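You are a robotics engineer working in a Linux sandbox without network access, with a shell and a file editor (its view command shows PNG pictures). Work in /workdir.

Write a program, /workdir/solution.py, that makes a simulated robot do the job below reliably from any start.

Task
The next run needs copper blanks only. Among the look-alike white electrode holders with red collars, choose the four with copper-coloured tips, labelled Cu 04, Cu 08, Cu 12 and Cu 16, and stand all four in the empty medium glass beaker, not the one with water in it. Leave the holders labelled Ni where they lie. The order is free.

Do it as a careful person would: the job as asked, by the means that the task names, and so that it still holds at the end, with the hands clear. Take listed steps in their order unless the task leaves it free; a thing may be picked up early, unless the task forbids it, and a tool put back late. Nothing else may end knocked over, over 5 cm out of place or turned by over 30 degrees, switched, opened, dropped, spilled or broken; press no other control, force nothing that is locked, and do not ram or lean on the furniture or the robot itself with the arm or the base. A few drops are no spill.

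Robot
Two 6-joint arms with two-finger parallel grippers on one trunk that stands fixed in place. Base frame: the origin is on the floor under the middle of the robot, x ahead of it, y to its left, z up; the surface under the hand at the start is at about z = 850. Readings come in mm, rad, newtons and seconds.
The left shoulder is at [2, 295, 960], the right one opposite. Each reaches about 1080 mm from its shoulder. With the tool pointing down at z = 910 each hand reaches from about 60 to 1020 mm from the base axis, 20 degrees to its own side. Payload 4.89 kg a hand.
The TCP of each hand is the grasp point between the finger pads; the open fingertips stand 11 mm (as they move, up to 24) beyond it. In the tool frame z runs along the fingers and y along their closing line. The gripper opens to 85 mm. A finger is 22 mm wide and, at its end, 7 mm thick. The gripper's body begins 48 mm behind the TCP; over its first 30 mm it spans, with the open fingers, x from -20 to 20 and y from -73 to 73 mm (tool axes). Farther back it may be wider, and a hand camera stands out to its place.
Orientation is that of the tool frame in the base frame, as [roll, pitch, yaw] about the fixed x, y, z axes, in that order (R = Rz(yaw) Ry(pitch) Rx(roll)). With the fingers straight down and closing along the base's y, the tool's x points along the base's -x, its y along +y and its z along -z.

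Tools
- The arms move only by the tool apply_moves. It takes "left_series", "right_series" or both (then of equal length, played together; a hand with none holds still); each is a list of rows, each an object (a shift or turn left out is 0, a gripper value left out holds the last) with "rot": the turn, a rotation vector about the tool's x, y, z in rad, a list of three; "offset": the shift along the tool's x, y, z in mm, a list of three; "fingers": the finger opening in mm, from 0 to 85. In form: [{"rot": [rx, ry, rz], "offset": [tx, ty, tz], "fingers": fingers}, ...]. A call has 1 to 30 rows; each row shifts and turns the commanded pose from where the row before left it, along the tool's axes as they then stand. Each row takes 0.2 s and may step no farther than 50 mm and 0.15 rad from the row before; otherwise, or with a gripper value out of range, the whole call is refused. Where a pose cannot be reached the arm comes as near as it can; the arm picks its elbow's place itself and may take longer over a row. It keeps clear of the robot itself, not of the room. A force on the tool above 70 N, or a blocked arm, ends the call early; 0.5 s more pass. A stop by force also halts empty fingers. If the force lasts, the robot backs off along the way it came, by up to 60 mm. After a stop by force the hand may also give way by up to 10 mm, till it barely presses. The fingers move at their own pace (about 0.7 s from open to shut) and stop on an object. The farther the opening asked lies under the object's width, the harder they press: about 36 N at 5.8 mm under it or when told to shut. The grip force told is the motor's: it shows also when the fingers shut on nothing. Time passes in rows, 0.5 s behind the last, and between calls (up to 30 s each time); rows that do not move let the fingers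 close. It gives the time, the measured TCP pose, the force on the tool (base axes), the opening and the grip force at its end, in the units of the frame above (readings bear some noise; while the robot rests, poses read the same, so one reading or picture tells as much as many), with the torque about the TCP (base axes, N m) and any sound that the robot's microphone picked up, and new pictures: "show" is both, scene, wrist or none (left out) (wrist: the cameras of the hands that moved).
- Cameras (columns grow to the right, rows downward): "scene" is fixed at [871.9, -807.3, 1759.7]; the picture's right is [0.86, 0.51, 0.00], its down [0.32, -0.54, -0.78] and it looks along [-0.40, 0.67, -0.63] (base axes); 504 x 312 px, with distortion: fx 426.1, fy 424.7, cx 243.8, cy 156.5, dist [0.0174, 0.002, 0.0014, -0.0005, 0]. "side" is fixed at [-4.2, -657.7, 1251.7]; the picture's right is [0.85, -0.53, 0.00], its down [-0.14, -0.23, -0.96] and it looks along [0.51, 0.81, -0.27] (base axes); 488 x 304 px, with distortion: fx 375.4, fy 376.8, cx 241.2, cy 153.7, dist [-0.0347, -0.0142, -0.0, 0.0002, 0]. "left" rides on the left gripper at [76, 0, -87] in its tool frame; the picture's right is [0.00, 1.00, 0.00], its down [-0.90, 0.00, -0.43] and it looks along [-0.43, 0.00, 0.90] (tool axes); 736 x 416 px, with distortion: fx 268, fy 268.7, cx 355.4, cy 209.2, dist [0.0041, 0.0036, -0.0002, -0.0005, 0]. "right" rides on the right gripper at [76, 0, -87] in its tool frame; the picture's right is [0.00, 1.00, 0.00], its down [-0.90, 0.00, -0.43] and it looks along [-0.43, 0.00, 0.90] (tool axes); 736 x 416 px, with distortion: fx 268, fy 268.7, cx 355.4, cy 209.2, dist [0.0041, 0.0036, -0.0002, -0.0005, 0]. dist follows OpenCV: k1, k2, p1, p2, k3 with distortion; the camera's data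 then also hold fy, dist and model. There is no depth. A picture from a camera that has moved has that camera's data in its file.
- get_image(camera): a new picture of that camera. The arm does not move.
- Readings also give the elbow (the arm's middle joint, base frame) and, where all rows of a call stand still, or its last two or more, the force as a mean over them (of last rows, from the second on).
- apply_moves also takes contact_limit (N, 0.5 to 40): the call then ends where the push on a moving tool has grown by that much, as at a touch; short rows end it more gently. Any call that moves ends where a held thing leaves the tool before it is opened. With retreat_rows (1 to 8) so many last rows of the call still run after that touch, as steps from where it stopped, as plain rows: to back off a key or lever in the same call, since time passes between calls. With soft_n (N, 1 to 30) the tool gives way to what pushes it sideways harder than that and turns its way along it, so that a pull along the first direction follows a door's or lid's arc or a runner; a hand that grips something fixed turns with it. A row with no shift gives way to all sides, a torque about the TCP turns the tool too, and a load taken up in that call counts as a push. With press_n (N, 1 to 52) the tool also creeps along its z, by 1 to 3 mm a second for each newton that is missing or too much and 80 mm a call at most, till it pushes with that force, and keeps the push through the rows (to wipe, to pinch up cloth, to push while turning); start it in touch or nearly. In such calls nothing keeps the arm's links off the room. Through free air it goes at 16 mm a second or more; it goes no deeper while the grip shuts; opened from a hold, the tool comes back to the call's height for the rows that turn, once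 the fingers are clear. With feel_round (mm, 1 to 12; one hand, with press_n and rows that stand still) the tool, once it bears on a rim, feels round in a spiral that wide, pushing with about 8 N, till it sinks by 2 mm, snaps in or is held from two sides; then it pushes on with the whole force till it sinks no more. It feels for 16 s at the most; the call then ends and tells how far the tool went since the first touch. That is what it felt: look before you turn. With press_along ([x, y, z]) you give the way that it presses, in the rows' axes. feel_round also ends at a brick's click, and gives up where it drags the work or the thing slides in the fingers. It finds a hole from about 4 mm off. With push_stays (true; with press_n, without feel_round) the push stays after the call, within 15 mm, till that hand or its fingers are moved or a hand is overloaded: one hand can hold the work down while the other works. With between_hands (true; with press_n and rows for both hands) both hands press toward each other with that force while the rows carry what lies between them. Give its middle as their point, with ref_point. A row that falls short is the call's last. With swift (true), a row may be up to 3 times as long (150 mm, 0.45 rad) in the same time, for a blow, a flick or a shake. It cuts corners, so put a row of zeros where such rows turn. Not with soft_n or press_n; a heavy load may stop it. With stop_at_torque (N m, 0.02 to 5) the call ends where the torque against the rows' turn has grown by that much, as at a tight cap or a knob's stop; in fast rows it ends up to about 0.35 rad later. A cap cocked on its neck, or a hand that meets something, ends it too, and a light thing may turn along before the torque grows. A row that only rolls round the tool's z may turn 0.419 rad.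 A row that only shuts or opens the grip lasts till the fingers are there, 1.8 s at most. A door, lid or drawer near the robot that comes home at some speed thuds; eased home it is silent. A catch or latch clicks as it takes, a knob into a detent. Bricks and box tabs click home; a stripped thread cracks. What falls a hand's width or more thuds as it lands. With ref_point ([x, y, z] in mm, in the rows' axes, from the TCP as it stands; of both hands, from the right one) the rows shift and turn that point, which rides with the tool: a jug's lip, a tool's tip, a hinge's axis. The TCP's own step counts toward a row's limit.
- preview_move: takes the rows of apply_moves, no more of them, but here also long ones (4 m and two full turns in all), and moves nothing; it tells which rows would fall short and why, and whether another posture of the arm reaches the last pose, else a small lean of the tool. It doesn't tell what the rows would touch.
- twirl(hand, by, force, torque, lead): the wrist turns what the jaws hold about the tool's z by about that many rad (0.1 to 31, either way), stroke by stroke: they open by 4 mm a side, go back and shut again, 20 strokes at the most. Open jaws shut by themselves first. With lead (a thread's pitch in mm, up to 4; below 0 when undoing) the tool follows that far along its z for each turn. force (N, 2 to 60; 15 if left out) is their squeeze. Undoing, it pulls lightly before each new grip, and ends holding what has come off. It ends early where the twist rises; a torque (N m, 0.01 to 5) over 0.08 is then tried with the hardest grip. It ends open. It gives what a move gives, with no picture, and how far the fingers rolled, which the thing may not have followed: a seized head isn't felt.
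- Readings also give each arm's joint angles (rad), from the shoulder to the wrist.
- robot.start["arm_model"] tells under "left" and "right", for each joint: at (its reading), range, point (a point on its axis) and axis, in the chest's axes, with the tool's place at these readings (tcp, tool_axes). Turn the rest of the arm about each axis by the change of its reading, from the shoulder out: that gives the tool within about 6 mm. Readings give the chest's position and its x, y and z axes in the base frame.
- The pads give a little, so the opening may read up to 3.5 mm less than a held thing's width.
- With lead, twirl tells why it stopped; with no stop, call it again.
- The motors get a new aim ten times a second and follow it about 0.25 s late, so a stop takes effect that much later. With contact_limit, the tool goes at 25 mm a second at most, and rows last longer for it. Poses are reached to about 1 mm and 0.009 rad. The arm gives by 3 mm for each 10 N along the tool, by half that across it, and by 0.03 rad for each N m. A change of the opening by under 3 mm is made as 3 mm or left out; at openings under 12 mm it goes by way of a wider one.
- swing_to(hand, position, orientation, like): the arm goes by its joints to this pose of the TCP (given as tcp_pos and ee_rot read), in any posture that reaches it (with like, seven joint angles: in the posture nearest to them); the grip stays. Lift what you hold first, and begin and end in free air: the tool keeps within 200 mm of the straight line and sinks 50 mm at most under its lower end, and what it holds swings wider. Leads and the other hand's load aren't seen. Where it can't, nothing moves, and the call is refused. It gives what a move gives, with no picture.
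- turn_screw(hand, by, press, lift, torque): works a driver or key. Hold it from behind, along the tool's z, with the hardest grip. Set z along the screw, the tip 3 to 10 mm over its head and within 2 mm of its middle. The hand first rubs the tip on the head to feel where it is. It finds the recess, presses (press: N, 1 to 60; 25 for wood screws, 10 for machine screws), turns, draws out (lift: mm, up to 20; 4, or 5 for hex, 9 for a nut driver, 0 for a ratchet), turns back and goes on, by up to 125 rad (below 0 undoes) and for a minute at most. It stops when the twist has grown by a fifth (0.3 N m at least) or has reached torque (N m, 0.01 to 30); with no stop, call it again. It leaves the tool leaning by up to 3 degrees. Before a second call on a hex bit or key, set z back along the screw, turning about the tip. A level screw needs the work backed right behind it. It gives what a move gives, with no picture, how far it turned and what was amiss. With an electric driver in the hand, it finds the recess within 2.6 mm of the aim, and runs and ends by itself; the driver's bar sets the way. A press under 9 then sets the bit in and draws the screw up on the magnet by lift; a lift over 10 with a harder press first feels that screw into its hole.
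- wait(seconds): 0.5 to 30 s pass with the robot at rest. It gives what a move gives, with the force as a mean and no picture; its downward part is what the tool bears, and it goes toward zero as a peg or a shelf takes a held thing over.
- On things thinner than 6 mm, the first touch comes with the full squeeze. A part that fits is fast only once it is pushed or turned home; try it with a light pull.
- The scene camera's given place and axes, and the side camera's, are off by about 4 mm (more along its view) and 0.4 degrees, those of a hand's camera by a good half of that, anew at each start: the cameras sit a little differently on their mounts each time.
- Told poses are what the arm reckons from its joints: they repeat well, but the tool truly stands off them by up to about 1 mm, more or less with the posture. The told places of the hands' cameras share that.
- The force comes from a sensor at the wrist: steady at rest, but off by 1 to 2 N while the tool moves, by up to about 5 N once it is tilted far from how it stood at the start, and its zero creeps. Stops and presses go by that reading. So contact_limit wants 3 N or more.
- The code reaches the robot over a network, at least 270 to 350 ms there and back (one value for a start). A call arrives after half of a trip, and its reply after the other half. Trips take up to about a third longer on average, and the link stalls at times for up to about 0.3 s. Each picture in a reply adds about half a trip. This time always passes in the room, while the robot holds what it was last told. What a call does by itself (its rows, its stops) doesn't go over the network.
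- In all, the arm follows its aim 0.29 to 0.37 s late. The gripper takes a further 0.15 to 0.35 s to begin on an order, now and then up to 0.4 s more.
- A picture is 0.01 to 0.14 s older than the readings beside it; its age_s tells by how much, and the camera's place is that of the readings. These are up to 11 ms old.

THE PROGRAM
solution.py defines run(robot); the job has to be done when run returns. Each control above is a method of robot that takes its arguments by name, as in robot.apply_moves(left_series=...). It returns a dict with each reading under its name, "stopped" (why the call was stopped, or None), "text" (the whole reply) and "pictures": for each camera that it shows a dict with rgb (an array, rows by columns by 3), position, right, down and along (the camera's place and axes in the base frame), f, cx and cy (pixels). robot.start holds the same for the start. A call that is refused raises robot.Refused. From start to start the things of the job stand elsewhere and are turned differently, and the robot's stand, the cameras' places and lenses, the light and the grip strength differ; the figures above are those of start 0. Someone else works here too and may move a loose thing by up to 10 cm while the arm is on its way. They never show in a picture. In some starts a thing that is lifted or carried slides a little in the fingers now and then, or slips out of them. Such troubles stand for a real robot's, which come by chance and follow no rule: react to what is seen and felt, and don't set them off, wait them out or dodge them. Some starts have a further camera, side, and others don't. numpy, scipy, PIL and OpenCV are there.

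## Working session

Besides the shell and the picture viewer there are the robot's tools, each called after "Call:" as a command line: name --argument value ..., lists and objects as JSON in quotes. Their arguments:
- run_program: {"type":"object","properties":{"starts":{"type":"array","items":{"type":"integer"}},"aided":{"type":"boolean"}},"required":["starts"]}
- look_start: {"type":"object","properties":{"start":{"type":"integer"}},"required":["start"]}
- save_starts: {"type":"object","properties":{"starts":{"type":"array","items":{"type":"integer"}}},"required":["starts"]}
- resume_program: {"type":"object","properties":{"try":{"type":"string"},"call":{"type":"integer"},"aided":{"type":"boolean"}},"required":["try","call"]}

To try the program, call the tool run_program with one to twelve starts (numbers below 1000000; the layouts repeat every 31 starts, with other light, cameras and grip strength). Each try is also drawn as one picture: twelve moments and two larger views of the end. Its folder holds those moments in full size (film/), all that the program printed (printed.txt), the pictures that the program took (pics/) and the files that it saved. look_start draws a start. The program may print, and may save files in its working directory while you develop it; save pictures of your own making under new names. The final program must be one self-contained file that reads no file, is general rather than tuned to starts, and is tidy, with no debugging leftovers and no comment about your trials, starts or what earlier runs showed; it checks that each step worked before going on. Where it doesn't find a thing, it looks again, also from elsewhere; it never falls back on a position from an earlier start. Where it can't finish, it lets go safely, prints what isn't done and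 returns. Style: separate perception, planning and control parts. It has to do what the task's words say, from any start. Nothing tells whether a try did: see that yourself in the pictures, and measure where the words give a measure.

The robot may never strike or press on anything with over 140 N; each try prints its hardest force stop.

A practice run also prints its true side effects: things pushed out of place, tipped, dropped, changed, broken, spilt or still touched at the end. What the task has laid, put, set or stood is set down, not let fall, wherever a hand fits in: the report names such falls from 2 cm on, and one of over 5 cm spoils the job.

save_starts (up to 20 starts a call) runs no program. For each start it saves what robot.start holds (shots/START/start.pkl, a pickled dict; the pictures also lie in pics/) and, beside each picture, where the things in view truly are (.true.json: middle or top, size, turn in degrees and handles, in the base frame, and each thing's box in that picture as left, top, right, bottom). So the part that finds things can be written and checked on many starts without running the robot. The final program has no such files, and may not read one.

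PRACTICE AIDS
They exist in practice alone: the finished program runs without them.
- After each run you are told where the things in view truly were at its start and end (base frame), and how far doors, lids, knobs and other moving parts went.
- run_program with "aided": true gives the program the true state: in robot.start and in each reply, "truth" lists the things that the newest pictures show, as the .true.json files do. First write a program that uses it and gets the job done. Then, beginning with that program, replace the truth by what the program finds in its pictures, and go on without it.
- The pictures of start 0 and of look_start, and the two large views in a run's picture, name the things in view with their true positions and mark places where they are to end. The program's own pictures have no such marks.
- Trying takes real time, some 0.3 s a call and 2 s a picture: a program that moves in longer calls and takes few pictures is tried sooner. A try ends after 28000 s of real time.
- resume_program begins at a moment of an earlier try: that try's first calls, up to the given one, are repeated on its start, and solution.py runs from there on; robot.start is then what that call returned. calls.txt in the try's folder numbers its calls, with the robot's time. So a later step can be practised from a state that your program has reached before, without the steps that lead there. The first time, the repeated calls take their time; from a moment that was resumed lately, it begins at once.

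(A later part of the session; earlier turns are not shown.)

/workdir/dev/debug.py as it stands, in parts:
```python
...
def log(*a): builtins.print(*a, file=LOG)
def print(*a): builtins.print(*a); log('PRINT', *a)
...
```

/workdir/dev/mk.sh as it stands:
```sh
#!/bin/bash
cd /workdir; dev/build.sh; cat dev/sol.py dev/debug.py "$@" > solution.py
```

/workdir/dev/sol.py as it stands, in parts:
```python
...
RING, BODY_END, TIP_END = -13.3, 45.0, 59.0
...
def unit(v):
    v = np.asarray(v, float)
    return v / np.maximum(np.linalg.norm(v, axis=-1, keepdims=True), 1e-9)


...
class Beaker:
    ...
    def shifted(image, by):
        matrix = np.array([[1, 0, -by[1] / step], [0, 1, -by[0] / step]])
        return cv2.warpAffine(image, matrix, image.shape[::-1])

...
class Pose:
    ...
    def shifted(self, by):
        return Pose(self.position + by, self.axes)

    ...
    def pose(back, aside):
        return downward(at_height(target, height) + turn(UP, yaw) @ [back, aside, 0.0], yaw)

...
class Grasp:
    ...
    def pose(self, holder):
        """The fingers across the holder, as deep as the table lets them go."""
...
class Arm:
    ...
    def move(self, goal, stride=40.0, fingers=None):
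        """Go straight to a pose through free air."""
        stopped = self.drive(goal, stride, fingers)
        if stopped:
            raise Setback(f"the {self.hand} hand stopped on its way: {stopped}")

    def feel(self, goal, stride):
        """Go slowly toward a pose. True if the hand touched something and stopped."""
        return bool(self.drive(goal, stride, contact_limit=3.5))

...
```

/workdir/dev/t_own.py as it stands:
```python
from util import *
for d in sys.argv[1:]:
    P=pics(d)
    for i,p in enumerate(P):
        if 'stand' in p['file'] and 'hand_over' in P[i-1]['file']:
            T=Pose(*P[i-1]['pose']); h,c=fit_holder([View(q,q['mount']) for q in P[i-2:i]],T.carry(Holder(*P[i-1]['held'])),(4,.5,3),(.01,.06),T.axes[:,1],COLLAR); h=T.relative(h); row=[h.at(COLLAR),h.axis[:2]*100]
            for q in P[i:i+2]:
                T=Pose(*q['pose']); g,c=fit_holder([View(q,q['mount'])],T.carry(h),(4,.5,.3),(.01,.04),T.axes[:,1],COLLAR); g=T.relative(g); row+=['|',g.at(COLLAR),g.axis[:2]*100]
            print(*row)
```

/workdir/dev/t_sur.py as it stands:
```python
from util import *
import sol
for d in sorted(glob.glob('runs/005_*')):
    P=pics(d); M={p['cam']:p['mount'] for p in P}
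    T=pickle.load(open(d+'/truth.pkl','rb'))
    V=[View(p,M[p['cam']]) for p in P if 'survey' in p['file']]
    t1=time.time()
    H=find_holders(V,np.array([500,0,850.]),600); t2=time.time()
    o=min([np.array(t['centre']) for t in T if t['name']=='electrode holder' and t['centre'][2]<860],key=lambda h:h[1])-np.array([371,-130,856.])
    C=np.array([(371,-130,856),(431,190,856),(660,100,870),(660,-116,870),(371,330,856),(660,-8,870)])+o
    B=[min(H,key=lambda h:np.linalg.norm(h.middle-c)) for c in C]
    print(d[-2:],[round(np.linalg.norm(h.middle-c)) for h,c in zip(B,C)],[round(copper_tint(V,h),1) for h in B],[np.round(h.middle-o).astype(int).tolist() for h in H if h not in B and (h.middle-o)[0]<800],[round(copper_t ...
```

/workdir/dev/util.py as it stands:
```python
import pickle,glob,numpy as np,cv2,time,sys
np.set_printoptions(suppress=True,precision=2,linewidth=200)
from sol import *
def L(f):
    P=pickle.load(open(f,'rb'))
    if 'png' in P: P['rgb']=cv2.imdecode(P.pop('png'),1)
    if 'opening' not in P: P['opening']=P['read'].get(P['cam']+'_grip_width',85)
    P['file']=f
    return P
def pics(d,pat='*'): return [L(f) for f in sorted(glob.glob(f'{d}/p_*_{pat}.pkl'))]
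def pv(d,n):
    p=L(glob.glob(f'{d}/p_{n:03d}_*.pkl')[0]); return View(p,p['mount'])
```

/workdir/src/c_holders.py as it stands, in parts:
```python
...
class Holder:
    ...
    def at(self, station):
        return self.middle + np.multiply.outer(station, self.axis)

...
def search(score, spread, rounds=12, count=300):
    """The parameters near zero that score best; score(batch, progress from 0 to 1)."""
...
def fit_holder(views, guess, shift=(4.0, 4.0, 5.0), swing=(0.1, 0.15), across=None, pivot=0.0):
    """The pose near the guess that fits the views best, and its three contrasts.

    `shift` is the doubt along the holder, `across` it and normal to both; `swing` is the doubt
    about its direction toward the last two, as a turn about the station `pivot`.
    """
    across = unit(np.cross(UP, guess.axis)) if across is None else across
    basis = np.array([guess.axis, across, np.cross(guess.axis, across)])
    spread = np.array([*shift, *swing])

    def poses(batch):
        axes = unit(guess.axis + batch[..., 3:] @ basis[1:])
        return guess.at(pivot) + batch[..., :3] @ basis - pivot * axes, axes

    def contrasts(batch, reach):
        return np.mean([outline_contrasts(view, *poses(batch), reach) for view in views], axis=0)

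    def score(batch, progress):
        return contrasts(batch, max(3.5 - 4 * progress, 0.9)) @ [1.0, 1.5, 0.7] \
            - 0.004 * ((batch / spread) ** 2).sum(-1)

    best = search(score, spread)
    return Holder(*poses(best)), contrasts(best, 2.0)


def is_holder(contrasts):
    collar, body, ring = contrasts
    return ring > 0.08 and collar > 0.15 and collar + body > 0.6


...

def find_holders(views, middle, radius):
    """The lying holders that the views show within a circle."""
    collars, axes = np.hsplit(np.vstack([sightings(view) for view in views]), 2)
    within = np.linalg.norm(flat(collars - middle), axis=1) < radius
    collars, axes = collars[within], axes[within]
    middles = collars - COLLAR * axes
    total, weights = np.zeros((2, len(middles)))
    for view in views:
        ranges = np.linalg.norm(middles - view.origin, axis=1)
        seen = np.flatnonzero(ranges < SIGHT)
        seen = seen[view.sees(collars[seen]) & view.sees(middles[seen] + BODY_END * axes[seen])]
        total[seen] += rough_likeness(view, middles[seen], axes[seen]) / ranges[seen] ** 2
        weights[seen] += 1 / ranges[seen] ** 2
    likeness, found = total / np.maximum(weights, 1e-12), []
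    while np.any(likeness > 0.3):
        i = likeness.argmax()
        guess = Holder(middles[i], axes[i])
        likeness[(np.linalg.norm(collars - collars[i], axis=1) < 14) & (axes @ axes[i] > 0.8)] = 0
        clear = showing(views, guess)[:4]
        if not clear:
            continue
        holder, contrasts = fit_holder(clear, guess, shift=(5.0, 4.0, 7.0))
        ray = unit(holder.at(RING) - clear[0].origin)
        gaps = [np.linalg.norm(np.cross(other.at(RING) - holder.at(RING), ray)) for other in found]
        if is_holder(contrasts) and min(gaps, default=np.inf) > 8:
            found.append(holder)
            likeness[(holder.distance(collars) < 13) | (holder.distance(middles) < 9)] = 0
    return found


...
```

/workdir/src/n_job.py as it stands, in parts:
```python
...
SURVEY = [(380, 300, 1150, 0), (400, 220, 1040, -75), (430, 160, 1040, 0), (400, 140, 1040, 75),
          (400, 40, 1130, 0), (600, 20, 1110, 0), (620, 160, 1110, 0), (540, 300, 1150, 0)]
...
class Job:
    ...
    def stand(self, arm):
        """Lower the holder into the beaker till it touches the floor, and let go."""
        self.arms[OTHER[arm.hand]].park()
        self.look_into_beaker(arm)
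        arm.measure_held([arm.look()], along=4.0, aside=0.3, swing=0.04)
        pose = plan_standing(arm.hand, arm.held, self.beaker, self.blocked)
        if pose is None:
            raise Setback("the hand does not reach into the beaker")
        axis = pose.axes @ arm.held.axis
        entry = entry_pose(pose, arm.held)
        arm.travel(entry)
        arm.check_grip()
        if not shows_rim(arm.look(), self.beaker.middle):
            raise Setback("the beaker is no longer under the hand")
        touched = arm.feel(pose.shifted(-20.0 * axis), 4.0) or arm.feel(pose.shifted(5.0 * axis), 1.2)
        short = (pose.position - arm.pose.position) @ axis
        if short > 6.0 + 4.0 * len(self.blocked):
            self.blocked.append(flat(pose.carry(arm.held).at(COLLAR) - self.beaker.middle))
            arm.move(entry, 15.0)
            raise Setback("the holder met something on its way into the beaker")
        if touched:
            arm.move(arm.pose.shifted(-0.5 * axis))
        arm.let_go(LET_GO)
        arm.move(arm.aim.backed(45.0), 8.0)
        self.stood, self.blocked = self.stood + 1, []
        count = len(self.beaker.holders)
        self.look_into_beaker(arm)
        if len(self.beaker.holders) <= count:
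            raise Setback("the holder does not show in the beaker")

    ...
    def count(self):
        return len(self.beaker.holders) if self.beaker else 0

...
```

```bash
cd /workdir && python3 - <<'E'
s=open('src/c_holders.py').read()
s=s.replace('''        ray = unit(holder.at(RING) - clear[0].origin)
        gaps = [np.linalg.norm(np.cross(other.at(RING) - holder.at(RING), ray)) for other in found]
        if is_holder(contrasts) and min(gaps, default=np.inf) > 8:
''','''        if is_holder(contrasts) and not any(look_like_one(clear, holder, other) for other in found):
''')
s=s.replace('''def find_holders(''','''def look_like_one(views, holder, other):
    """Whether two holders show at the same place in half of the views or more."""
    rays = unit([holder.at(RING) - view.origin for view in views])
    gaps = np.linalg.norm(np.cross(other.at(RING) - holder.at(RING), rays), axis=1)
    return np.mean(gaps < 7) >= 0.5


def find_holders(''')
s=s.replace('''    best = search(score, spread)
    return Holder''','''    wide = search(score, spread)
    tries = np.array([wide] + [start + search(lambda batch, progress: score(start + batch, progress),
                                              0.5 * spread, 8, 160)
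                               for start in (wide, np.zeros(5))])
    best = tries[score(tries, 1.0).argmax()]
    return Holder''')
open('src/c_holders.py','w').write(s)
s=open('src/n_job.py').read()
s=s.replace('''        touched = arm.feel(pose.shifted(-20.0 * axis), 4.0) or arm.feel(pose.shifted(5.0 * axis), 1.2)
''','''        if not arm.feel(pose.shifted(-20.0 * axis), 4.0):
            arm.feel(pose.shifted(5.0 * axis), 1.0)
''').replace('''        if touched:
            arm.move(arm.pose.shifted(-0.5 * axis))
''','')
open('src/n_job.py','w').write(s)
E
dev/mk.sh; python3 dev/t_own.py runs/006_*;  python3 dev/t_sur.py; cat > dev/brief.py <<'E'
import sys,re,glob
for d in sys.argv[1:]:
    out=[]; L=open(d+'/log.txt').read().split('\n'); b=None; st=None
    for l in L:
        if re.match(r'(SURVEY|PICK|HAND_OVER|STAND|LAY_DOWN|RECOVER)',l): st=l[:2]; out.append({'SU':'\n  SURVEY','PI':'\n  P','HA':'H','ST':'S','LA':'LAY','RE':'REC'}[st])
        elif l.startswith('PRINT'): out.append('<'+l[6:]+'>')
        elif 'copper_tint' in l: out.append('cu'+l.split()[2])
        elif 'plan_grasp' in l and 'cu' in out[-1]: m=re.findall(r"=('?[-\w.]+)",l); out.append(','.join(x.strip("'")[:4].replace('.0','') for x in m))
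        elif 'room' in l: out.append('room'+l.split()[1])
        elif 'standing_holders' in l: out.append('n%d'%l.count('H('))
        elif l.startswith('   feel') and ' True ' in l: out.append('touch%s'%re.search(r'miss \[(.*?)\]',l).group(1).split()[2])
        elif 'TEXT' in l and 'changed by as much' not in l: out.append('{'+l.strip()[5:120]+'}')
        elif 'fit_mount' in l and 'None' in l: out.append('NOMOUNT')
        elif 'shows_rim' in l and 'False' in l: out.append('norim')
        elif l.startswith('   held'):
            a,c=[[float(x) for x in m.split()] for m in re.findall(r'H\(\[(.*?)\]',l)]
            e=[round(y-x) for x,y in zip(a,c)]
            if max(map(abs,e))>=3: out.append('d'+str(e).replace(' ',''))
        elif "T [('m'" in l or ", ('m'" in l:
            m=re.search(r"\('m', \[(.*?), (.*?), .*?\], (.*?)\)",l); p=(float(m.group(1)),float(m.group(2)))
            if b and abs(p[0]-b[0])+abs(p[1]-b[1])>3: out.append('BEAKER(%d,%d)'%(p[0]-b[0],p[1]-b[1]))
            b=p
    print(d,' '.join(out))
E
python3 dev/brief.py runs/006_*
```

```text
[-1.93  0.87 16.07] [-0.95  1.77] | [-2.09  0.8  16.29] [-1.58  0.34] | [-2.08  0.58 16.3 ] [-1.47  0.26]
[-3.99  1.43 16.46] [-1.69  0.31] | [-3.74  2.06 17.34] [-1.  -0.2] | [-3.99  1.8  17.56] [-1.81  0.22]
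[-3.74  0.78 15.58] [-1.    2.86] | [-3.7   0.18 14.27] [-0.73  1.48] | [-3.8   0.39 14.87] [-0.84  1.13]
[-2.31  1.14 16.52] [0.27 0.33] | [-2.19  1.78 16.87] [0.49 0.12] | [-1.9   1.21 15.86] [0.41 0.34]
[-4.22  1.03 16.22] [0.1  1.35] | [-4.19  0.88 17.87] [-0.3   1.11] | [-4.2   0.94 16.85] [-0.57  0.61]
[-4.62 -0.75 17.18] [ 2.68 -0.47] | [-4.35 -0.42 17.82] [-2.09  0.09] | [-4.54 -0.1  18.07] [-2.46  0.  ]
[-2.46  1.33 16.67] [-0.51 -1.15] | [-2.77  0.87 16.98] [-0.64 -2.03] | [-2.45  0.96 16.99] [-0.36 -2.07]
[-3.82  1.4  16.28] [0.13 0.12] | [-3.96  0.8  16.46] [ 0.21 -0.82] | [-3.9   0.97 15.74] [-1.12 -0.17]
40 [1, 2, 3, 2, 2, 3] [8.0, 9.1, 11.3, 7.8, 0.0, 2.1] [] [3.7, 0.9, 0.6, 3.6, 3.1, 2.1, 1.9, 1.7, 0.9, 0.1, 3.6] 28.8
41 [3, 2, 3, 3, 1, 4] [11.1, 9.1, 7.8, 9.9, 0.0, 0.3] [] [1.8, 1.9, 0.3, 3.5, 0.6, 0.2, 0.8, 0.7, 0.7, 2.9] 32.3
42 [1, 2, 2, 2, 2, 2] [7.8, 9.2, 7.8, 9.7, 0.0, 0.3] [] [2.7, 0.8, 0.9, 0.2, 1.4, 0.9, 0.8, 0.8, 1.8, 0.8] 25.0
43 [1, 1, 4, 2, 1, 2] [11.8, 8.0, 10.5, 9.9, 0.0, 1.3] [] [3.7, 4.6, 1.9, 1.4, 3.3, 0.5, 2.7, 2.5, 1.9, 4.9] 33.4
44 [1, 1, 1, 3, 2, 1] [10.1, 8.9, 9.6, 8.8, 0.0, 1.8] [] [0.9, 2.4, 0.9, 2.8, 0.9, 1.2, 1.8, 1.1, 3.5, 2.8] 26.2
45 [1, 1, 1, 2, 1, 2] [9.1, 6.1, 11.0, 8.7, 0.0, 2.1] [] [1.3, 2.4, 3.4, 4.0, 0.1, 2.7, 1.3, 2.8, 3.0, 0.7] 25.3
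46 [1, 1, 2, 2, 1, 8] [10.1, 8.2, 8.5, 7.0, 0.0, 0.2] [] [2.2, 2.2, 2.5] 21.7
48 [1, 2, 1, 3, 2, 3] [6.1, 9.9, 7.2, 9.1, 0.0, 2.6] [] [1.3, 3.4, 2.0, 0.3, 3.1, 2.1, 3.8, 3.1, -0.0] 25.8
runs/006_start0 
  SURVEY n0 
  P cu19.75 righ,1,0,0,30 H S n0 room[6.56] touch8.65 n1 
  P cu13.68 left,1,0,-3,30 H S n1 room[2.49] touch7.81 n2 
  P cu21.18 righ,1,0,-3,30 H S n2 room[1.73] touch7.17 n3 
  P cu16.23 left,1,0,0,30 H S n3 room[1.79] touch7.53 BEAKER(0,-4) n4 <Done: 4 copper holders stand in the beaker.>
runs/006_start46 
  SURVEY n0 
  P cu14.85 righ,1,0,0,30 H S n0 room[7.04] touch4.03 n1 
  P cu14.26 left,1,0,-3,30 H S n1 room[2.97] touch5.83 n2 
  P cu14.30 righ,1,0,-3,30 LAY touch2.74 
  P cu32.24 righ,1,0,0,30 H d[-2,1,3] S n2 room[1.76] touch3.98 n3 
  P cu12.10 left,1,-20,-34.,30 LAY 
  P cu15.57 righ,1,0,0,30 H S n3 room[4.01] touch3.51 n4 <Done: 4 copper holders stand in the beaker.>
```

Call:
run_program --starts '[45,13,3,17,71,36,102,135]' --aided true

```text
start 45: the program ran to its end; ended at 493 s after 249 calls; force stops 0; side effects: none; picture: runs/007_start45/film.png
truly, at the start (base frame, mm): electrode holder middle [431.0, 140.0, 856.0], turned -90.0 degrees; medium beaker middle [485.0, -60.0, 898.0], turned 137.0 degrees; electrode holder middle [371.0, -180.0, 856.0], turned -90.0 degrees; electrode holder middle [660.0, 50.0, 870.0], turned -90.0 degrees; electrode holder middle [660.0, -166.0, 870.0], turned -90.0 degrees; webcam middle [689.0, -448.0, 909.0], turned -90.0 degrees; purge tube connector middle [779.0, 330.0, 1019.0], turned -90.0 degrees; red crocodile clip middle [471.0, -271.0, 855.0], turned 0.0 degrees; stirring speed knob middle [711.0, 307.0, 922.0], turned to 0.0 degrees (shut 0.0, open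 280.0); heat knob middle [711.0, 353.0, 922.0], turned to 0.0 degrees (shut 0.0, open 280.0); green crocodile clip middle [814.0, 278.0, 998.0], turned -90.0 degrees; red lead middle [545.0, -462.0, 852.0]; electrode holder middle [371.0, 280.0, 856.0], turned -90.0 degrees; purge tube middle [814.0, 377.0, 1049.0]; paper strip middle [647.0, -118.0, 850.0], its own corners [[619.0, 154.0, 850.0], [618.0, -391.0, 850.0], [676.0, -391.0, 850.0], [677.0, 154.0, 850.0]], 100% lying open; cell cap middle [845.0, 330.0, 1024.0], turned -90.0 degrees
truly, at the end (base frame, mm): electrode holder middle [431.0, 140.0, 856.0], turned -90.0 degrees; medium beaker middle [485.0, -60.0, 898.0], turned 137.0 degrees; electrode holder middle [502.0, -60.0, 912.0], turned 161.0 degrees; electrode holder middle [792.0, -238.0, 870.0], turned -137.0 degrees; electrode holder middle [466.0, -64.0, 912.0], turned -2.0 degrees; electrode holder middle [371.0, 280.0, 856.0], turned -90.0 degrees; red crocodile clip middle [471.0, -271.0, 855.0], turned 0.0 degrees; red lead middle [545.0, -462.0, 852.0]
truly, parts that move: stirring speed knob turns from 0 (shut) to 280 (open) degrees: 0 at the start, 0 to 0 on the way, 0 at the end; heat knob turns from 0 (shut) to 280 (open) degrees: 0 at the start, 0 to 0 on the way, 0 at the end; boss head clamp slides from -40 (shut) to 60 (open) mm: -0 at the start, -0 to -0 on the way, -0 at the end; clamp thumb screw turns from 0 (shut) to 180 (open) degrees: 0 at the start, 0 to 0 on the way, 0 at the end; potentiostat power button slides from 0 (shut) to 2 (open) mm: -0 at the start, -0 to -0 on the way, -0 at the end; potentiostat run button slides from 0 (shut) to 2 (open) mm: -0 at the start, -0 to -0 on the way, -0 at the end
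Setback: the beaker is not where it was.
Setback: the beaker is not where it was.
Setback: the beaker is not where it was.
Setback: the right hand stopped on its way: the pose was not reached.
Done: 4 copper holders stand in the beaker.

start 13: the program did not end by itself; ended at 32820 s after 14663 calls; force stops 0; side effects: none; picture: runs/007_start13/film.png
truly, at the start (base frame, mm): electrode holder middle [431.0, 190.0, 856.0], turned -90.0 degrees; medium beaker middle [532.0, 68.0, 898.0], turned 143.0 degrees; electrode holder middle [371.0, -130.0, 856.0], turned -90.0 degrees; electrode holder middle [660.0, 100.0, 870.0], turned -90.0 degrees; electrode holder middle [660.0, -116.0, 870.0], turned -90.0 degrees; webcam middle [689.0, -398.0, 909.0], turned -90.0 degrees; red crocodile clip middle [471.0, -221.0, 855.0], turned 0.0 degrees; purge tube connector middle [779.0, 380.0, 1019.0], turned -90.0 degrees; red lead middle [545.0, -412.0, 852.0]; stirring speed knob middle [711.0, 357.0, 922.0], turned to 0.0 degrees (shut 0.0, open 280.0); green crocodile clip middle [814.0, 328.0, 998.0], turned -90.0 degrees; heat knob middle [711.0, 403.0, 922.0], turned to 0.0 degrees (shut 0.0, open 280.0); electrode holder middle [371.0, 330.0, 856.0], turned -90.0 degrees; paper strip middle [647.0, -68.0, 850.0], its own corners [[619.0, 204.0, 850.0], [618.0, -341.0, 850.0], [676.0, -341.0, 850.0], [677.0, 204.0, 850.0]], 100% lying open; purge tube middle [814.0, 427.0, 1049.0]; cell cap middle [845.0, 380.0, 1024.0], turned -90.0 degrees
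truly, at the end (base frame, mm): electrode holder middle [514.0, 63.0, 912.0], turned -170.0 degrees; medium beaker middle [531.0, 69.0, 898.0], turned 143.0 degrees; electrode holder middle [546.0, 73.0, 911.0], turned -167.0 degrees; electrode holder middle [395.0, 0.0, 856.0], turned -85.0 degrees; electrode holder middle [660.0, -116.0, 870.0], turned -90.0 degrees; red crocodile clip middle [471.0, -221.0, 855.0], turned 0.0 degrees; electrode holder middle [660.0, -8.0, 870.0], turned -90.0 degrees; paper strip middle [647.0, -68.0, 850.0], its own corners [[619.0, 204.0, 850.0], [618.0, -341.0, 850.0], [676.0, -341.0, 850.0], [677.0, 204.0, 850.0]], 100% lying open; electrode holder middle [371.0, 330.0, 856.0], turned -90.0 degrees; red lead middle [545.0, -412.0, 852.0]; paper strip middle [771.0, -80.0, 850.0], its own corners [[745.0, 192.0, 850.0], [744.0, -353.0, 850.0], [798.0, -353.0, 850.0], [799.0, 192.0, 850.0]], 100% lying open
truly, parts that move: stirring speed knob turns from 0 (shut) to 280 (open) degrees: 0 at the start, 0 to 0 on the way, 0 at the end; heat knob turns from 0 (shut) to 280 (open) degrees: 0 at the start, 0 to 0 on the way, 0 at the end; boss head clamp slides from -40 (shut) to 60 (open) mm: -0 at the start, -0 to -0 on the way, -0 at the end; potentiostat power button slides from 0 (shut) to 2 (open) mm: -0 at the start, -0 to -0 on the way, -0 at the end; potentiostat run button slides from 0 (shut) to 2 (open) mm: -0 at the start, -0 to -0 on the way, -0 at the end

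start 3: the program ran to its end; ended at 1418 s after 662 calls; force stops 0; side effects: none; picture: runs/007_start3/film.png
truly, at the start (base frame, mm): electrode holder middle [431.0, 190.0, 856.0], turned -90.0 degrees; medium beaker middle [562.0, 233.0, 898.0], turned -44.0 degrees; electrode holder middle [371.0, -130.0, 856.0], turned -90.0 degrees; electrode holder middle [660.0, 100.0, 870.0], turned -90.0 degrees; electrode holder middle [660.0, -116.0, 870.0], turned -90.0 degrees; stirring speed knob middle [711.0, 357.0, 922.0], turned to 0.0 degrees (shut 0.0, open 280.0); purge tube connector middle [779.0, 380.0, 1019.0], turned -90.0 degrees; electrode holder middle [371.0, 330.0, 856.0], turned -90.0 degrees; red crocodile clip middle [471.0, -221.0, 855.0], turned 0.0 degrees; heat knob middle [711.0, 403.0, 922.0], turned to 0.0 degrees (shut 0.0, open 280.0); green crocodile clip middle [814.0, 328.0, 998.0], turned -90.0 degrees; webcam middle [689.0, -398.0, 909.0], turned -90.0 degrees; purge tube middle [814.0, 427.0, 1049.0]; cell cap middle [845.0, 380.0, 1024.0], turned -90.0 degrees; red lead middle [545.0, -412.0, 852.0]; paper strip middle [647.0, -68.0, 850.0], its own corners [[619.0, 204.0, 850.0], [618.0, -341.0, 850.0], [676.0, -341.0, 850.0], [677.0, 204.0, 850.0]], 100% lying open
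truly, at the end (base frame, mm): electrode holder middle [569.0, 228.0, 912.0], turned -139.0 degrees; medium beaker middle [552.0, 225.0, 898.0], turned -46.0 degrees; electrode holder middle [553.0, 239.0, 910.0], turned -59.0 degrees; electrode holder middle [556.0, 213.0, 909.0], turned 139.0 degrees; electrode holder middle [542.0, 207.0, 913.0], turned -105.0 degrees; electrode holder middle [371.0, 330.0, 856.0], turned -90.0 degrees; red crocodile clip middle [471.0, -221.0, 855.0], turned 0.0 degrees; red lead middle [545.0, -412.0, 852.0]
truly, parts that move: stirring speed knob turns from 0 (shut) to 280 (open) degrees: 0 at the start, 0 to 0 on the way, 0 at the end; heat knob turns from 0 (shut) to 280 (open) degrees: 0 at the start, 0 to 0 on the way, 0 at the end; clamp thumb screw turns from 0 (shut) to 180 (open) degrees: 0 at the start, 0 to 0 on the way, 0 at the end; potentiostat power button slides from 0 (shut) to 2 (open) mm: -0 at the start, -0 to -0 on the way, -0 at the end; potentiostat run button slides from 0 (shut) to 2 (open) mm: -0 at the start, -0 to -0 on the way, -0 at the end
Setback: the hand met something over the table.
Setback: the holder met something on its way into the beaker.
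Setback: the holder met something on its way into the beaker.
Setback: the holder met something on its way into the beaker.
Done: 4 copper holders stand in the beaker.

start 17: the program crashed; ended at 415 s after 219 calls; force stops 0; side effects: none; picture: runs/007_start17/film.png
truly, at the start (base frame, mm): electrode holder middle [431.0, 140.0, 856.0], turned -90.0 degrees; medium beaker middle [579.0, 135.0, 898.0], turned -92.0 degrees; electrode holder middle [371.0, -180.0, 856.0], turned -90.0 degrees; electrode holder middle [660.0, 50.0, 870.0], turned -90.0 degrees; electrode holder middle [660.0, -166.0, 870.0], turned -90.0 degrees; red crocodile clip middle [471.0, -271.0, 855.0], turned 0.0 degrees; paper strip middle [647.0, -118.0, 850.0], its own corners [[618.0, 154.0, 850.0], [618.0, -390.0, 850.0], [676.0, -390.0, 850.0], [676.0, 154.0, 850.0]], 100% lying open; electrode holder middle [660.0, -58.0, 870.0], turned -90.0 degrees; webcam middle [689.0, -448.0, 909.0], turned -90.0 degrees; electrode holder middle [371.0, 280.0, 856.0], turned -90.0 degrees; paper strip middle [771.0, -130.0, 850.0], its own corners [[745.0, 142.0, 850.0], [744.0, -402.0, 850.0], [798.0, -402.0, 850.0], [799.0, 142.0, 850.0]], 100% lying open; red lead middle [545.0, -462.0, 852.0]; purge tube connector middle [779.0, 330.0, 1019.0], turned -90.0 degrees; stirring speed knob middle [711.0, 307.0, 922.0], turned to 0.0 degrees (shut 0.0, open 280.0); electrode holder middle [839.0, -118.0, 870.0], turned 90.0 degrees
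truly, at the end (base frame, mm): electrode holder middle [431.0, 140.0, 856.0], turned -90.0 degrees; medium beaker middle [579.0, 135.0, 898.0], turned -92.0 degrees; electrode holder middle [371.0, -180.0, 856.0], turned -90.0 degrees; electrode holder middle [660.0, 50.0, 870.0], turned -90.0 degrees; electrode holder middle [798.0, -241.0, 875.0], turned 126.0 degrees; electrode holder middle [839.0, -118.0, 870.0], turned 90.0 degrees; paper strip middle [769.0, -126.0, 850.0], its own corners [[741.0, 147.0, 850.0], [742.0, -398.0, 850.0], [796.0, -398.0, 850.0], [795.0, 147.0, 850.0]], 100% lying open; green lead middle [863.0, -79.0, 865.0]; electrode holder middle [839.0, -47.0, 870.0], turned 90.0 degrees; hotplate plug middle [1035.0, -300.0, 1000.0], turned -90.0 degrees; paper strip middle [647.0, -118.0, 850.0], its own corners [[618.0, 154.0, 850.0], [619.0, -390.0, 850.0], [677.0, -390.0, 850.0], [676.0, 154.0, 850.0]], 100% lying open; electrode holder middle [839.0, -30.0, 870.0], turned -90.0 degrees; electrode holder middle [660.0, -58.0, 870.0], turned -90.0 degrees; yellow lead middle [906.0, -49.0, 867.0]; electrode holder middle [839.0, -11.0, 870.0], turned 90.0 degrees; webcam middle [689.0, -448.0, 909.0], turned -90.0 degrees
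truly, parts that move: stirring speed knob turns from 0 (shut) to 280 (open) degrees: 0 at the start, 0 to 0 on the way, 0 at the end; heat knob turns from 0 (shut) to 280 (open) degrees: 0 at the start, 0 to 0 on the way, 0 at the end; boss head clamp slides from -40 (shut) to 60 (open) mm: -0 at the start, -0 to -0 on the way, -0 at the end; potentiostat power button slides from 0 (shut) to 2 (open) mm: -0 at the start, -0 to -0 on the way, -0 at the end; potentiostat run button slides from 0 (shut) to 2 (open) mm: -0 at the start, -0 to -0 on the way, -0 at the end
Setback: the beaker is not where it was.
Setback: the beaker is no longer under the hand.
Setback: the beaker is not where it was.
Setback: the beaker is not where it was.
Setback: the beaker is not where it was.
Traceback (most recent call last):
  File "solution.py", line 1283, in work
    while not self.step():
              ~~~~~~~~~^^
  File "solution.py", line 1245, in step
    self.stand(arm)
    ~~~~~~~~~~^^^^^
  File "solution.py", line 1347, in g
    r = f(self, *a, **k)
  File "solution.py", line 1212, in stand
    self.look_into_beaker(arm)
    ~~~~~~~~~~~~~~~~~~~~~^^^^^
  File "solution.py", line 1102, in look_into_beaker
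    raise Setback("the beaker is not where it was")
<run_path>.Setback: the beaker is not where it was

During handling of the above exception, another exception occurred:

Traceback (most recent call last):
  File "solution.py", line 1388, in run
    _run(Spy(robot))
    ~~~~^^^^^^^^^^^^
  File "solution.py", line 1304, in run
    done = job.work()
  File "solution.py", line 1288, in work
    self.recover()
    ~~~~~~~~~~~~^^
  File "solution.py", line 1347, in g
    r = f(self, *a, **k)
  File "solution.py", line 1273, in recover
    arm.withdraw()
    ~~~~~~~~~~~~^^
  File "solution.py", line 1025, in withdraw
    self.play([{"fingers": max(self.opening, 22.0)}])
    ~~~~~~~~~^^^^^^^^^^^^^^^^^^^^^^^^^^^^^^^^^^^^^^^^
  File "solution.py", line 934, in play
    self.reading = self.robot.apply_moves(**{self.hand + "_series": rows}, **options)
                   ~~~~~~~~~~~~~~~~~~~~~~^^^^^^^^^^^^^^^^^^^^^^^^^^^^^^^^^^^^^^^^^^^^
  File "solution.py", line 1376, in g
    r = f(**k)
Refused: 85.1 is not a number from 0 to 85

start 71: the program ran to its end; ended at 477 s after 223 calls; force stops 0; side effects: none; picture: runs/007_start71/film.png
truly, at the start (base frame, mm): electrode holder middle [431.0, 190.0, 856.0], turned -90.0 degrees; medium beaker middle [513.0, -78.0, 898.0], turned 82.0 degrees; electrode holder middle [371.0, -130.0, 856.0], turned -90.0 degrees; electrode holder middle [660.0, 100.0, 870.0], turned -90.0 degrees; electrode holder middle [660.0, -116.0, 870.0], turned -90.0 degrees; red crocodile clip middle [471.0, -221.0, 855.0], turned 0.0 degrees; webcam middle [689.0, -398.0, 909.0], turned -90.0 degrees; purge tube connector middle [779.0, 380.0, 1019.0], turned -90.0 degrees; red lead middle [545.0, -412.0, 852.0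]; stirring speed knob middle [711.0, 357.0, 922.0], turned to 0.0 degrees (shut 0.0, open 280.0); green crocodile clip middle [814.0, 328.0, 998.0], turned -90.0 degrees; heat knob middle [711.0, 403.0, 922.0], turned to 0.0 degrees (shut 0.0, open 280.0); purge tube middle [814.0, 427.0, 1049.0]; electrode holder middle [371.0, 330.0, 856.0], turned -90.0 degrees; cell cap middle [845.0, 380.0, 1024.0], turned -90.0 degrees; paper strip middle [647.0, -68.0, 850.0], its own corners [[619.0, 204.0, 850.0], [618.0, -341.0, 850.0], [676.0, -341.0, 850.0], [677.0, 204.0, 850.0]], 100% lying open
truly, at the end (base frame, mm): electrode holder middle [502.0, -86.0, 912.0], turned -135.0 degrees; medium beaker middle [517.0, -76.0, 898.0], turned 87.0 degrees; electrode holder middle [530.0, -73.0, 910.0], turned -163.0 degrees; electrode holder middle [523.0, -86.0, 911.0], turned -128.0 degrees; electrode holder middle [514.0, -58.0, 912.0], turned -105.0 degrees; electrode holder middle [371.0, 330.0, 856.0], turned -90.0 degrees; red crocodile clip middle [471.0, -221.0, 855.0], turned 0.0 degrees; red lead middle [545.0, -412.0, 852.0]
truly, parts that move: stirring speed knob turns from 0 (shut) to 280 (open) degrees: 0 at the start, 0 to 0 on the way, 0 at the end; heat knob turns from 0 (shut) to 280 (open) degrees: 0 at the start, 0 to 0 on the way, 0 at the end; boss head clamp slides from -40 (shut) to 60 (open) mm: -0 at the start, -0 to -0 on the way, -0 at the end; potentiostat power button slides from 0 (shut) to 2 (open) mm: -0 at the start, -0 to -0 on the way, -0 at the end; potentiostat run button slides from 0 (shut) to 2 (open) mm: -0 at the start, -0 to -0 on the way, -0 at the end
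Done: 4 copper holders stand in the beaker.

start 36: the program ran to its end; ended at 489 s after 230 calls; force stops 0; side effects: none; picture: runs/007_start36/film.png
truly, at the start (base frame, mm): electrode holder middle [431.0, 240.0, 856.0], turned -90.0 degrees; medium beaker middle [550.0, 182.0, 898.0], turned 0.0 degrees; electrode holder middle [371.0, -80.0, 856.0], turned -90.0 degrees; electrode holder middle [660.0, 150.0, 870.0], turned -90.0 degrees; electrode holder middle [660.0, -66.0, 870.0], turned -90.0 degrees; red crocodile clip middle [471.0, -171.0, 855.0], turned 0.0 degrees; paper strip middle [647.0, -18.0, 850.0], its own corners [[619.0, 254.0, 850.0], [618.0, -290.0, 850.0], [676.0, -291.0, 850.0], [677.0, 254.0, 850.0]], 100% lying open; electrode holder middle [660.0, 42.0, 870.0], turned -90.0 degrees; webcam middle [689.0, -348.0, 909.0], turned -90.0 degrees; red lead middle [545.0, -362.0, 852.0]; electrode holder middle [371.0, 380.0, 856.0], turned -90.0 degrees
truly, at the end (base frame, mm): electrode holder middle [555.0, 197.0, 911.0], turned -93.0 degrees; medium beaker middle [553.0, 184.0, 898.0], turned -3.0 degrees; electrode holder middle [566.0, 178.0, 909.0], turned -168.0 degrees; electrode holder middle [538.0, 196.0, 911.0], turned -108.0 degrees; electrode holder middle [552.0, 171.0, 910.0], turned 85.0 degrees; electrode holder middle [371.0, 380.0, 856.0], turned -90.0 degrees; red crocodile clip middle [471.0, -171.0, 855.0], turned 0.0 degrees; red lead middle [545.0, -362.0, 852.0]; notebook middle [330.0, -645.0, 856.0], turned -94.0 degrees
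truly, parts that move: stirring speed knob turns from 0 (shut) to 280 (open) degrees: 0 at the start, 0 to 0 on the way, 0 at the end; heat knob turns from 0 (shut) to 280 (open) degrees: 0 at the start, 0 to 0 on the way, 0 at the end; potentiostat power button slides from 0 (shut) to 2 (open) mm: -0 at the start, -0 to -0 on the way, -0 at the end; potentiostat run button slides from 0 (shut) to 2 (open) mm: -0 at the start, -0 to -0 on the way, -0 at the end
Done: 4 copper holders stand in the beaker.

start 102: the program ran to its end; ended at 496 s after 238 calls; force stops 0; side effects: none; picture: runs/007_start102/film.png
truly, at the start (base frame, mm): electrode holder middle [431.0, 190.0, 856.0], turned -90.0 degrees; medium beaker middle [513.0, -78.0, 898.0], turned 82.0 degrees; electrode holder middle [371.0, -130.0, 856.0], turned -90.0 degrees; electrode holder middle [660.0, 100.0, 870.0], turned -90.0 degrees; electrode holder middle [660.0, -116.0, 870.0], turned -90.0 degrees; red crocodile clip middle [471.0, -221.0, 855.0], turned 0.0 degrees; electrode holder middle [371.0, 330.0, 856.0], turned -90.0 degrees; electrode holder middle [660.0, -8.0, 870.0], turned -90.0 degrees
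truly, at the end (base frame, mm): electrode holder middle [486.0, -80.0, 906.0], turned 34.0 degrees; medium beaker middle [493.0, -80.0, 898.0], turned 91.0 degrees; electrode holder middle [475.0, -77.0, 912.0], turned -28.0 degrees; electrode holder middle [498.0, -83.0, 904.0], turned 25.0 degrees; electrode holder middle [496.0, -73.0, 913.0], turned 13.0 degrees; electrode holder middle [371.0, 330.0, 856.0], turned -90.0 degrees; red crocodile clip middle [471.0, -221.0, 855.0], turned 0.0 degrees; red lead middle [545.0, -412.0, 852.0]
truly, parts that move: stirring speed knob turns from 0 (shut) to 280 (open) degrees: 0 at the start, 0 to 0 on the way, 0 at the end; heat knob turns from 0 (shut) to 280 (open) degrees: 0 at the start, 0 to 0 on the way, 0 at the end; potentiostat power button slides from 0 (shut) to 2 (open) mm: -0 at the start, -0 to -0 on the way, -0 at the end; potentiostat run button slides from 0 (shut) to 2 (open) mm: -0 at the start, -0 to -0 on the way, -0 at the end
Setback: the holder met something on its way into the beaker.
Done: 4 copper holders stand in the beaker.

start 135: the program ran to its end; ended at 528 s after 248 calls; force stops 0; side effects: none; picture: runs/007_start135/film.png
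truly, at the start (base frame, mm): electrode holder middle [431.0, 190.0, 856.0], turned -90.0 degrees; medium beaker middle [505.0, 92.0, 898.0], turned -116.0 degrees; electrode holder middle [371.0, -130.0, 856.0], turned -90.0 degrees; electrode holder middle [660.0, 100.0, 870.0], turned -90.0 degrees; electrode holder middle [660.0, -116.0, 870.0], turned -90.0 degrees; red crocodile clip middle [471.0, -221.0, 855.0], turned 0.0 degrees; electrode holder middle [371.0, 330.0, 856.0], turned -90.0 degrees; paper strip middle [647.0, -68.0, 850.0], its own corners [[619.0, 204.0, 850.0], [618.0, -340.0, 850.0], [676.0, -341.0, 850.0], [677.0, 204.0, 850.0]], 100% lying open; electrode holder middle [660.0, -8.0, 870.0], turned -90.0 degrees
truly, at the end (base frame, mm): electrode holder middle [500.0, 93.0, 906.0], turned -7.0 degrees; medium beaker middle [504.0, 94.0, 898.0], turned -115.0 degrees; electrode holder middle [523.0, 100.0, 913.0], turned -163.0 degrees; electrode holder middle [488.0, 105.0, 912.0], turned 135.0 degrees; electrode holder middle [514.0, 88.0, 910.0], turned -97.0 degrees; electrode holder middle [371.0, 330.0, 856.0], turned -90.0 degrees; red crocodile clip middle [471.0, -221.0, 855.0], turned 0.0 degrees; red lead middle [545.0, -412.0, 852.0]
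truly, parts that move: stirring speed knob turns from 0 (shut) to 280 (open) degrees: 0 at the start, 0 to 0 on the way, 0 at the end; heat knob turns from 0 (shut) to 280 (open) degrees: 0 at the start, 0 to 0 on the way, 0 at the end; potentiostat power button slides from 0 (shut) to 2 (open) mm: -0 at the start, -0 to -0 on the way, -0 at the end; potentiostat run button slides from 0 (shut) to 2 (open) mm: -0 at the start, -0 to -0 on the way, -0 at the end
Done: 4 copper holders stand in the beaker.
```

```bash
cd /workdir; df -h . | tail -1; du -sh runs/007_start13; head -700 runs/007_start13/log.txt > /tmp/l && mv /tmp/l runs/007_start13/log.txt; find runs/007_start13 -name 'p_????_*' -delete; find runs/007_start13 -name 'p_[1-9]??_*' -delete; rm -rf runs/007_start13/pics; python3 dev/brief.py runs/007_* | cut -c1-420
```

```text
/dev/vda        252G  4.9G   77G   6% /
1.7G	runs/007_start13
runs/007_start102 
  SURVEY n0 
  P cu12.77 left,1,0,-3,30 H S n0 room[7.07] touch2.27 n1 
  P cu15.07 righ,1,0,0,30 H S n1 room[2.49] touch3.73 n2 
  P cu13.31 left,1,0,0,30 H S n2 room[3.69] touch4.88 BEAKER(0,4) n3 
  P cu15.60 righ,1,10,0,30 H S n3 room[2.26] touch10.9 <Setback: the holder met something on its way into the beaker.> REC S BEAKER(-13,-5) n3 room[1.13] touch3.23 BEAKER(-7,-1) n4 <Done: 4 copper holders stand in the beaker.>
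runs/007_start13 
  SURVEY n0 
  P cu16.31 righ,1,0,0,30 H S n0 room[6.86] touch2.59 n1 
  P cu13.57 left,1,0,0,30 H S n1 room[2.76] touch1.85 n2 
  P cu12.90 left,1,0,-3,30 LAY touch2.87 
  P cu35.90 left,1,0,0,30 LAY touch1.44 
  P cu35.51 left,1,0,0,30 LAY touch1.69 
  P cu35.22 left,1,0,0,30 LAY touch1.76 
  P cu33.89 left,1,0,0,30 LAY touch2.32 
  P cu34.63 left,1,0,0,30 LAY touch1.64 
  P cu34.37 righ,1,0,0,30 LAY touch1.89 
  P cu34.05 righ,1,0,0,30 LAY touch1.61 
  P cu35.21 righ,1,0,0,30 LAY touch2.05 
  P cu34.99 righ,1,0,0,30 LAY touch1.5 
  P cu34.30 righ,1,0,0,30 LAY touch1.39 
  P cu37.38 left,1,0,0,30 LAY touch2.13 
  P cu33.17 righ,1,0,0,30 LAY touch1.63 
  P cu35.16 righ,1,0,0,30 LAY touch2.19 
  P cu32.21 left,1,0,0,30 LAY touch1.39 
  P cu35.78 righ,1,0,0,30 LAY 
  P cu36.66 righ,1,0,0,30 LAY touch1.63 
  P cu34.50 righ,1,0,0,30 LAY touch2.23 
  P cu34.97 righ,1,0,0,30 LAY touch1.85 
  P cu35.73 righ,1,0,0,30 LAY touch1.43 
  P cu36.78 left,1,0,0,30 LAY touch1.53 
  P cu36.21 righ,1,0,0,30 LAY touch1.97 
  P cu35.32 righ,1,0,0,30 LAY touch1.82 
  P cu35.70 left,1,0,0,30 LAY touch1.73 
  P cu34.74 righ,1,0,0,30 LAY 
  P cu33.19 left,1,0,0,30 LAY touch1.42 
  P
runs/007_start135 
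  SURVEY n0 
  P cu16.73 righ,1,0,0,30 H S n0 room[6.68] touch4.71 n1 
  P cu15.26 righ,1,0,-3,30 LAY touch2.61 
  P cu39.07 left,1,0,0,30 H S n1 room[3.87] touch4.71 n2 
  P cu14.13 left,1,10,0,30 H S n2 room[2.33] touch5.03 n3 
  P cu15.62 left,1,0,0,30 H S n3 room[2.39] touch4.54 n4 <Done: 4 copper holders stand in the beaker.>
runs/007_start17 
  SURVEY n0 
  P cu19.09 left,1,0,-3,30 H S {168.4 the right forearm leant on something, up to 14 N} {170.6 the right forearm leant on something, up to 10 N} <Setback: the beaker is not where it was.> REC S n8 room[-5.56] norim <Setback: the beaker is no longer under the hand.> REC S {226.9 the right forearm leant on something, up to 16 N} {229.1 the right forearm leant on something, up to 17 N} <Setback: the beaker is not where 
  P cu33.57 left,1,0,0,30 H S n8 room[-6.22] touch1.28 <Setback: the beaker is not where it was.> REC
runs/007_start3 
  SURVEY n0 
  P cu16.41 righ,1,0,0,30 H d[-4,0,3] S n0 d[-3,-1,3] room[6.44] n1 
  P cu16.70 righ,1,0,0,30 H d[-3,0,2] S n1 d[-4,1,4] room[1.45] BEAKER(-2,2) n2 
  P cu14.79 righ,1,0,-3,30 LAY touch3.28 
  P cu16.44 left,1,0,0,30 LAY 
  P cu35.84 left,1,0,0,30 LAY 
  P cu41.22 righ,1,0,0,30 LAY touch2.81 
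  P cu42.13 righ,1,0,0,30 LAY touch2.72 
  P cu42.10 left,1,0,0,30 LAY 
  P cu38.28 left,1,0,0,30 LAY 
  P cu39.24 left,1,0,0,30 LAY 
  P cu42.95 righ,1,0,0,30 LAY touch1.8 
  P cu41.59 left,1,0,0,30 LAY 
  P cu41.25 left,1,0,0,30 LAY 
  P cu38.67 righ,1,0,0,30 LAY touch4.14 
  P cu38.15 left,1,0,0,30 LAY 
  P cu40.43 righ,1,0,0,30 LAY touch2.37 
  P cu42.35 left,1,0,0,30 LAY 
  P cu41.17 righ,1,0,0,30 LAY touch5.66 
  P cu41.04 left,1,0,0,30 LAY {1048.8 heard: thud} {1048.8 stopped in row 20 (left hand): the held thing left the tool; the commanded pose is now the measured one} touch15.77 <Setback: the hand met something over the table.> REC 
  SURVEY n2 
  P cu25.91 righ,1,0,0,30 H d[-4,0,3] S n2 d[-6,0,6] room[0.99] n3 
  P cu12.36 righ,1,0,-3,30 H S n3 d[-5,1,6] room[2.7] touch13.05 <Setback: the holder met something on its way into the beaker.> REC S BEAKER(-6,-9) n3 d[-2,0,7] room[0.92] touch64.71 <Setback: the holder met something on its way into the beaker.> REC S n3 room[2.24] touch69.28 <Setback: the holder met something on its way into the beaker.> REC S n3 d[-1,0,5] room[2.5] n4 <Done: 4 copper holders stand in the beaker.>
runs/007_start36 
  SURVEY n0 
  P cu15.61 righ,1,0,0,30 H S n0 d[-9,-1,2] room[6.56] n1 
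  P cu13.70 righ,1,0,-3,30 H S n1 d[-7,0,1] room[2.42] touch0. BEAKER(2,-2) n2 
  P cu13.30 righ,1,0,0,30 H S n2 d[-8,-1,2] room[1.65] BEAKER(1,5) n3 
  P cu6.92 righ,-1,0,-3,30 touch-0.2 H d[3,1,-3] d[1,0,4] S n3 d[-7,0,-2] room[2.65] touch4.99 n4 <Done: 4 copper holders stand in the beaker.>
runs/007_start45 
  SURVEY n0 
  P cu15.62 righ,1,0,0,30 H S n0 d[1,-1,-5] room[7.08] touch10.41 n1 
  P cu14.19 righ,1,0,-3,30 H S n1 d[1,-1,-3] room[4.18] touch9.67 n2 
  P cu16.37 left,1,0,-3,30 H S <Setback: the beaker is not where it was.> REC S <Setback: the beaker is not where it was.> REC S <Setback: the beaker is not where it was.> REC S n8 d[-1,0,4] room[-6.] touch0. {485.8 the right forearm leant on something, up to 34 N} <Setback: the right hand stopped on its way: the pose was not reached.> REC {487.2 the right forearm leant on something, up to 28 N} {488.6 the right fore
runs/007_start71 
  SURVEY n0 
  P cu11.69 righ,1,0,0,30 H S n0 room[6.75] touch5.01 n1 
  P cu16.67 left,1,0,0,30 H d[-1,0,-3] S n1 room[3.52] touch4.33 n2 
  P cu13.33 righ,1,10,0,30 H S n2 room[2.36] touch3.59 BEAKER(2,3) n3 
  P cu16.35 left,1,0,-3,30 H S n3 room[2.01] touch6.56 n4 <Done: 4 copper holders stand in the beaker.>
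```

```bash
cd /workdir; for s in 13 17 45 3 135; do echo == $s; grep -n 'find_rims' runs/007_start$s/log.txt | cut -c1-110 | awk '{ if ($0 ~ /\[\[\[ ?[78][0-9][0-9]/) print }' | head -3; done; grep -h fit_mount runs/007_start{3,36,45}/log.txt; grep -n -B4 'leant' runs/007_start45/log.txt | cut -c1-200 | head -14; grep -n -A2 'leant' runs/007_start17/log.txt | cut -c1-160 | head -8
```

```text
== 13
130:   find_rims  -> [[[757.47 -42.02 945.  ] 0.29] [[820.2 233.5 945. ] 0.27] [[783.34  12.92 945.  ] 0.20] [
== 17
14:   find_rims  -> [[[ 743.08 -278.25  945.  ] 0.29] [[740.78 -28.31 945.  ] 0.27] [[772.06 -64.35 945.  ] 0.
44:   find_rims  -> [[[ 808.3  -237.78  945.  ] 0.27] [[ 807.32 -279.72  945.  ] 0.20] [[ 845.77 -148.39  945.
49:   find_rims  -> [[[ 785.12 -251.34  945.  ] 0.31] [[ 785.43 -291.87  945.  ] 0.26] [[ 666.85 -407.22  945.
== 45
72:   find_rims  -> [[[765.31 -77.1  945.  ] 0.24] [[779.27 -30.63 945.  ] 0.24] [[779.11   2.43 945.  ] 0.23]
130:   find_rims  -> [[[743.49 -69.03 945.  ] 0.32] [[816.43 183.86 945.  ] 0.27] [[755.48 -11.51 945.  ] 0.21
160:   find_rims  -> [[[ 797.44 -197.43  945.  ] 0.22] [[683.65  56.79 945.  ] 0.17] [[724.71  61.6  945.  ] 0
== 3
128:   find_rims  -> [[[778.26  -6.1  945.  ] 0.29] [[ 746.8  -240.89  945.  ] 0.28] [[665.17 -84.42 945.  ] 0
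502:   find_rims  -> [[[ 725.57 -160.86  945.  ] 0.21] [[ 725.3  -195.32  945.  ] 0.15] [[ 761.98 -105.35  945
== 135
72:   find_rims  -> [[[772.67  -6.16 945.  ] 0.28] [[ 740.6  -229.79  945.  ] 0.26] [[777.43  50.78 945.  ] 0.
152:   find_rims  -> [[[776.71 -19.31 945.  ] 0.24] [[821.37 234.83 945.  ] 0.24] [[742.95 -20.1  945.  ] 0.20
   fit_mount  -> [ 1.46 -1.4   3.97 -0.01  0.   -0.01] 1.4s
   fit_mount  -> [ 2.23  0.99 -3.83 -0.01  0.    0.  ] 1.3s
   fit_mount  -> [ 2.12 -0.94  2.83 -0.   -0.   -0.01] 0.6s
   fit_mount  -> [ 1.52  1.28 -3.74 -0.    0.    0.  ] 0.5s
   fit_mount  -> [ 2.03  0.61  2.28 -0.   -0.    0.  ] 1.5s
   fit_mount  -> [-0.23 -0.22 -0.14 -0.    0.   -0.  ] 2.5s
   fit_mount  -> [ 1.44 -1.5   4.28 -0.01 -0.   -0.01] 0.7s
   fit_mount  -> [ 0.21 -2.1  -2.88 -0.   -0.   -0.  ] 1.2s
263-      T [('m', [485.0, -60.0, 898.0], 0), ('e', [502.0, -60.0, 912.0], 11), ('e', [466.0, -64.0, 912.0], 9)]
264-   pic 86 right [ 787.4 -165.6 1059.9]
265-      T [('m', [485.0, -60.0, 898.0], 0), ('e', [502.0, -60.0, 912.0], 11), ('e', [466.0, -64.0, 912.0], 9)]
266-   find_rims  -> [[[ 792.1  -323.24  945.  ] 0.28] [[ 801.16 -356.61  945.  ] 0.14] [[710.52 -98.05 945.  ] 0.10] [[ 722.85 -355.52  945.  ] 0.06]] 0.2s
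267:      TEXT 485.8 the right forearm leant on something, up to 34 N
268-PRINT Setback: the right hand stopped on its way: the pose was not reached.
269-RECOVER [] t 485.8
270:      TEXT 487.2 the right forearm leant on something, up to 28 N
271:      TEXT 488.6 the right forearm leant on something, up to 25 N
272-FINISH [] t 488.6
273:      TEXT 492.3 the right forearm leant on something, up to 46 N
55:      TEXT 168.4 the right forearm leant on something, up to 14 N
56-   pic 30 right [ 797.8 -388.1 1101.2]
57-      T [('m', [579.0, 135.0, 898.0], 0)]
58:      TEXT 170.6 the right forearm leant on something, up to 10 N
59-   pic 31 right [ 798.3 -269.6 1098.3]
60-      T [('m', [579.0, 135.0, 898.0], 0)]
--
103:      TEXT 226.9 the right forearm leant on something, up to 16 N
```

```bash
cd /workdir && wc -l src/*.py && grep -n "for _ in range(SETBACKS)" -A9 src/n_job.py
```

```text
   79 src/a_head.py
  145 src/b_view.py
  222 src/c_holders.py
   94 src/e_beaker.py
  147 src/f_plan.py
  197 src/g_grasp.py
  144 src/m_control.py
  281 src/n_job.py
 1309 total
253:        for _ in range(SETBACKS):
254-            try:
255-                while not self.step():
256-                    pass
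257-                return True
258-            except Setback as setback:
259-                print(f"Setback: {setback}.")
260-                self.recover()
261-        return False
262-
```

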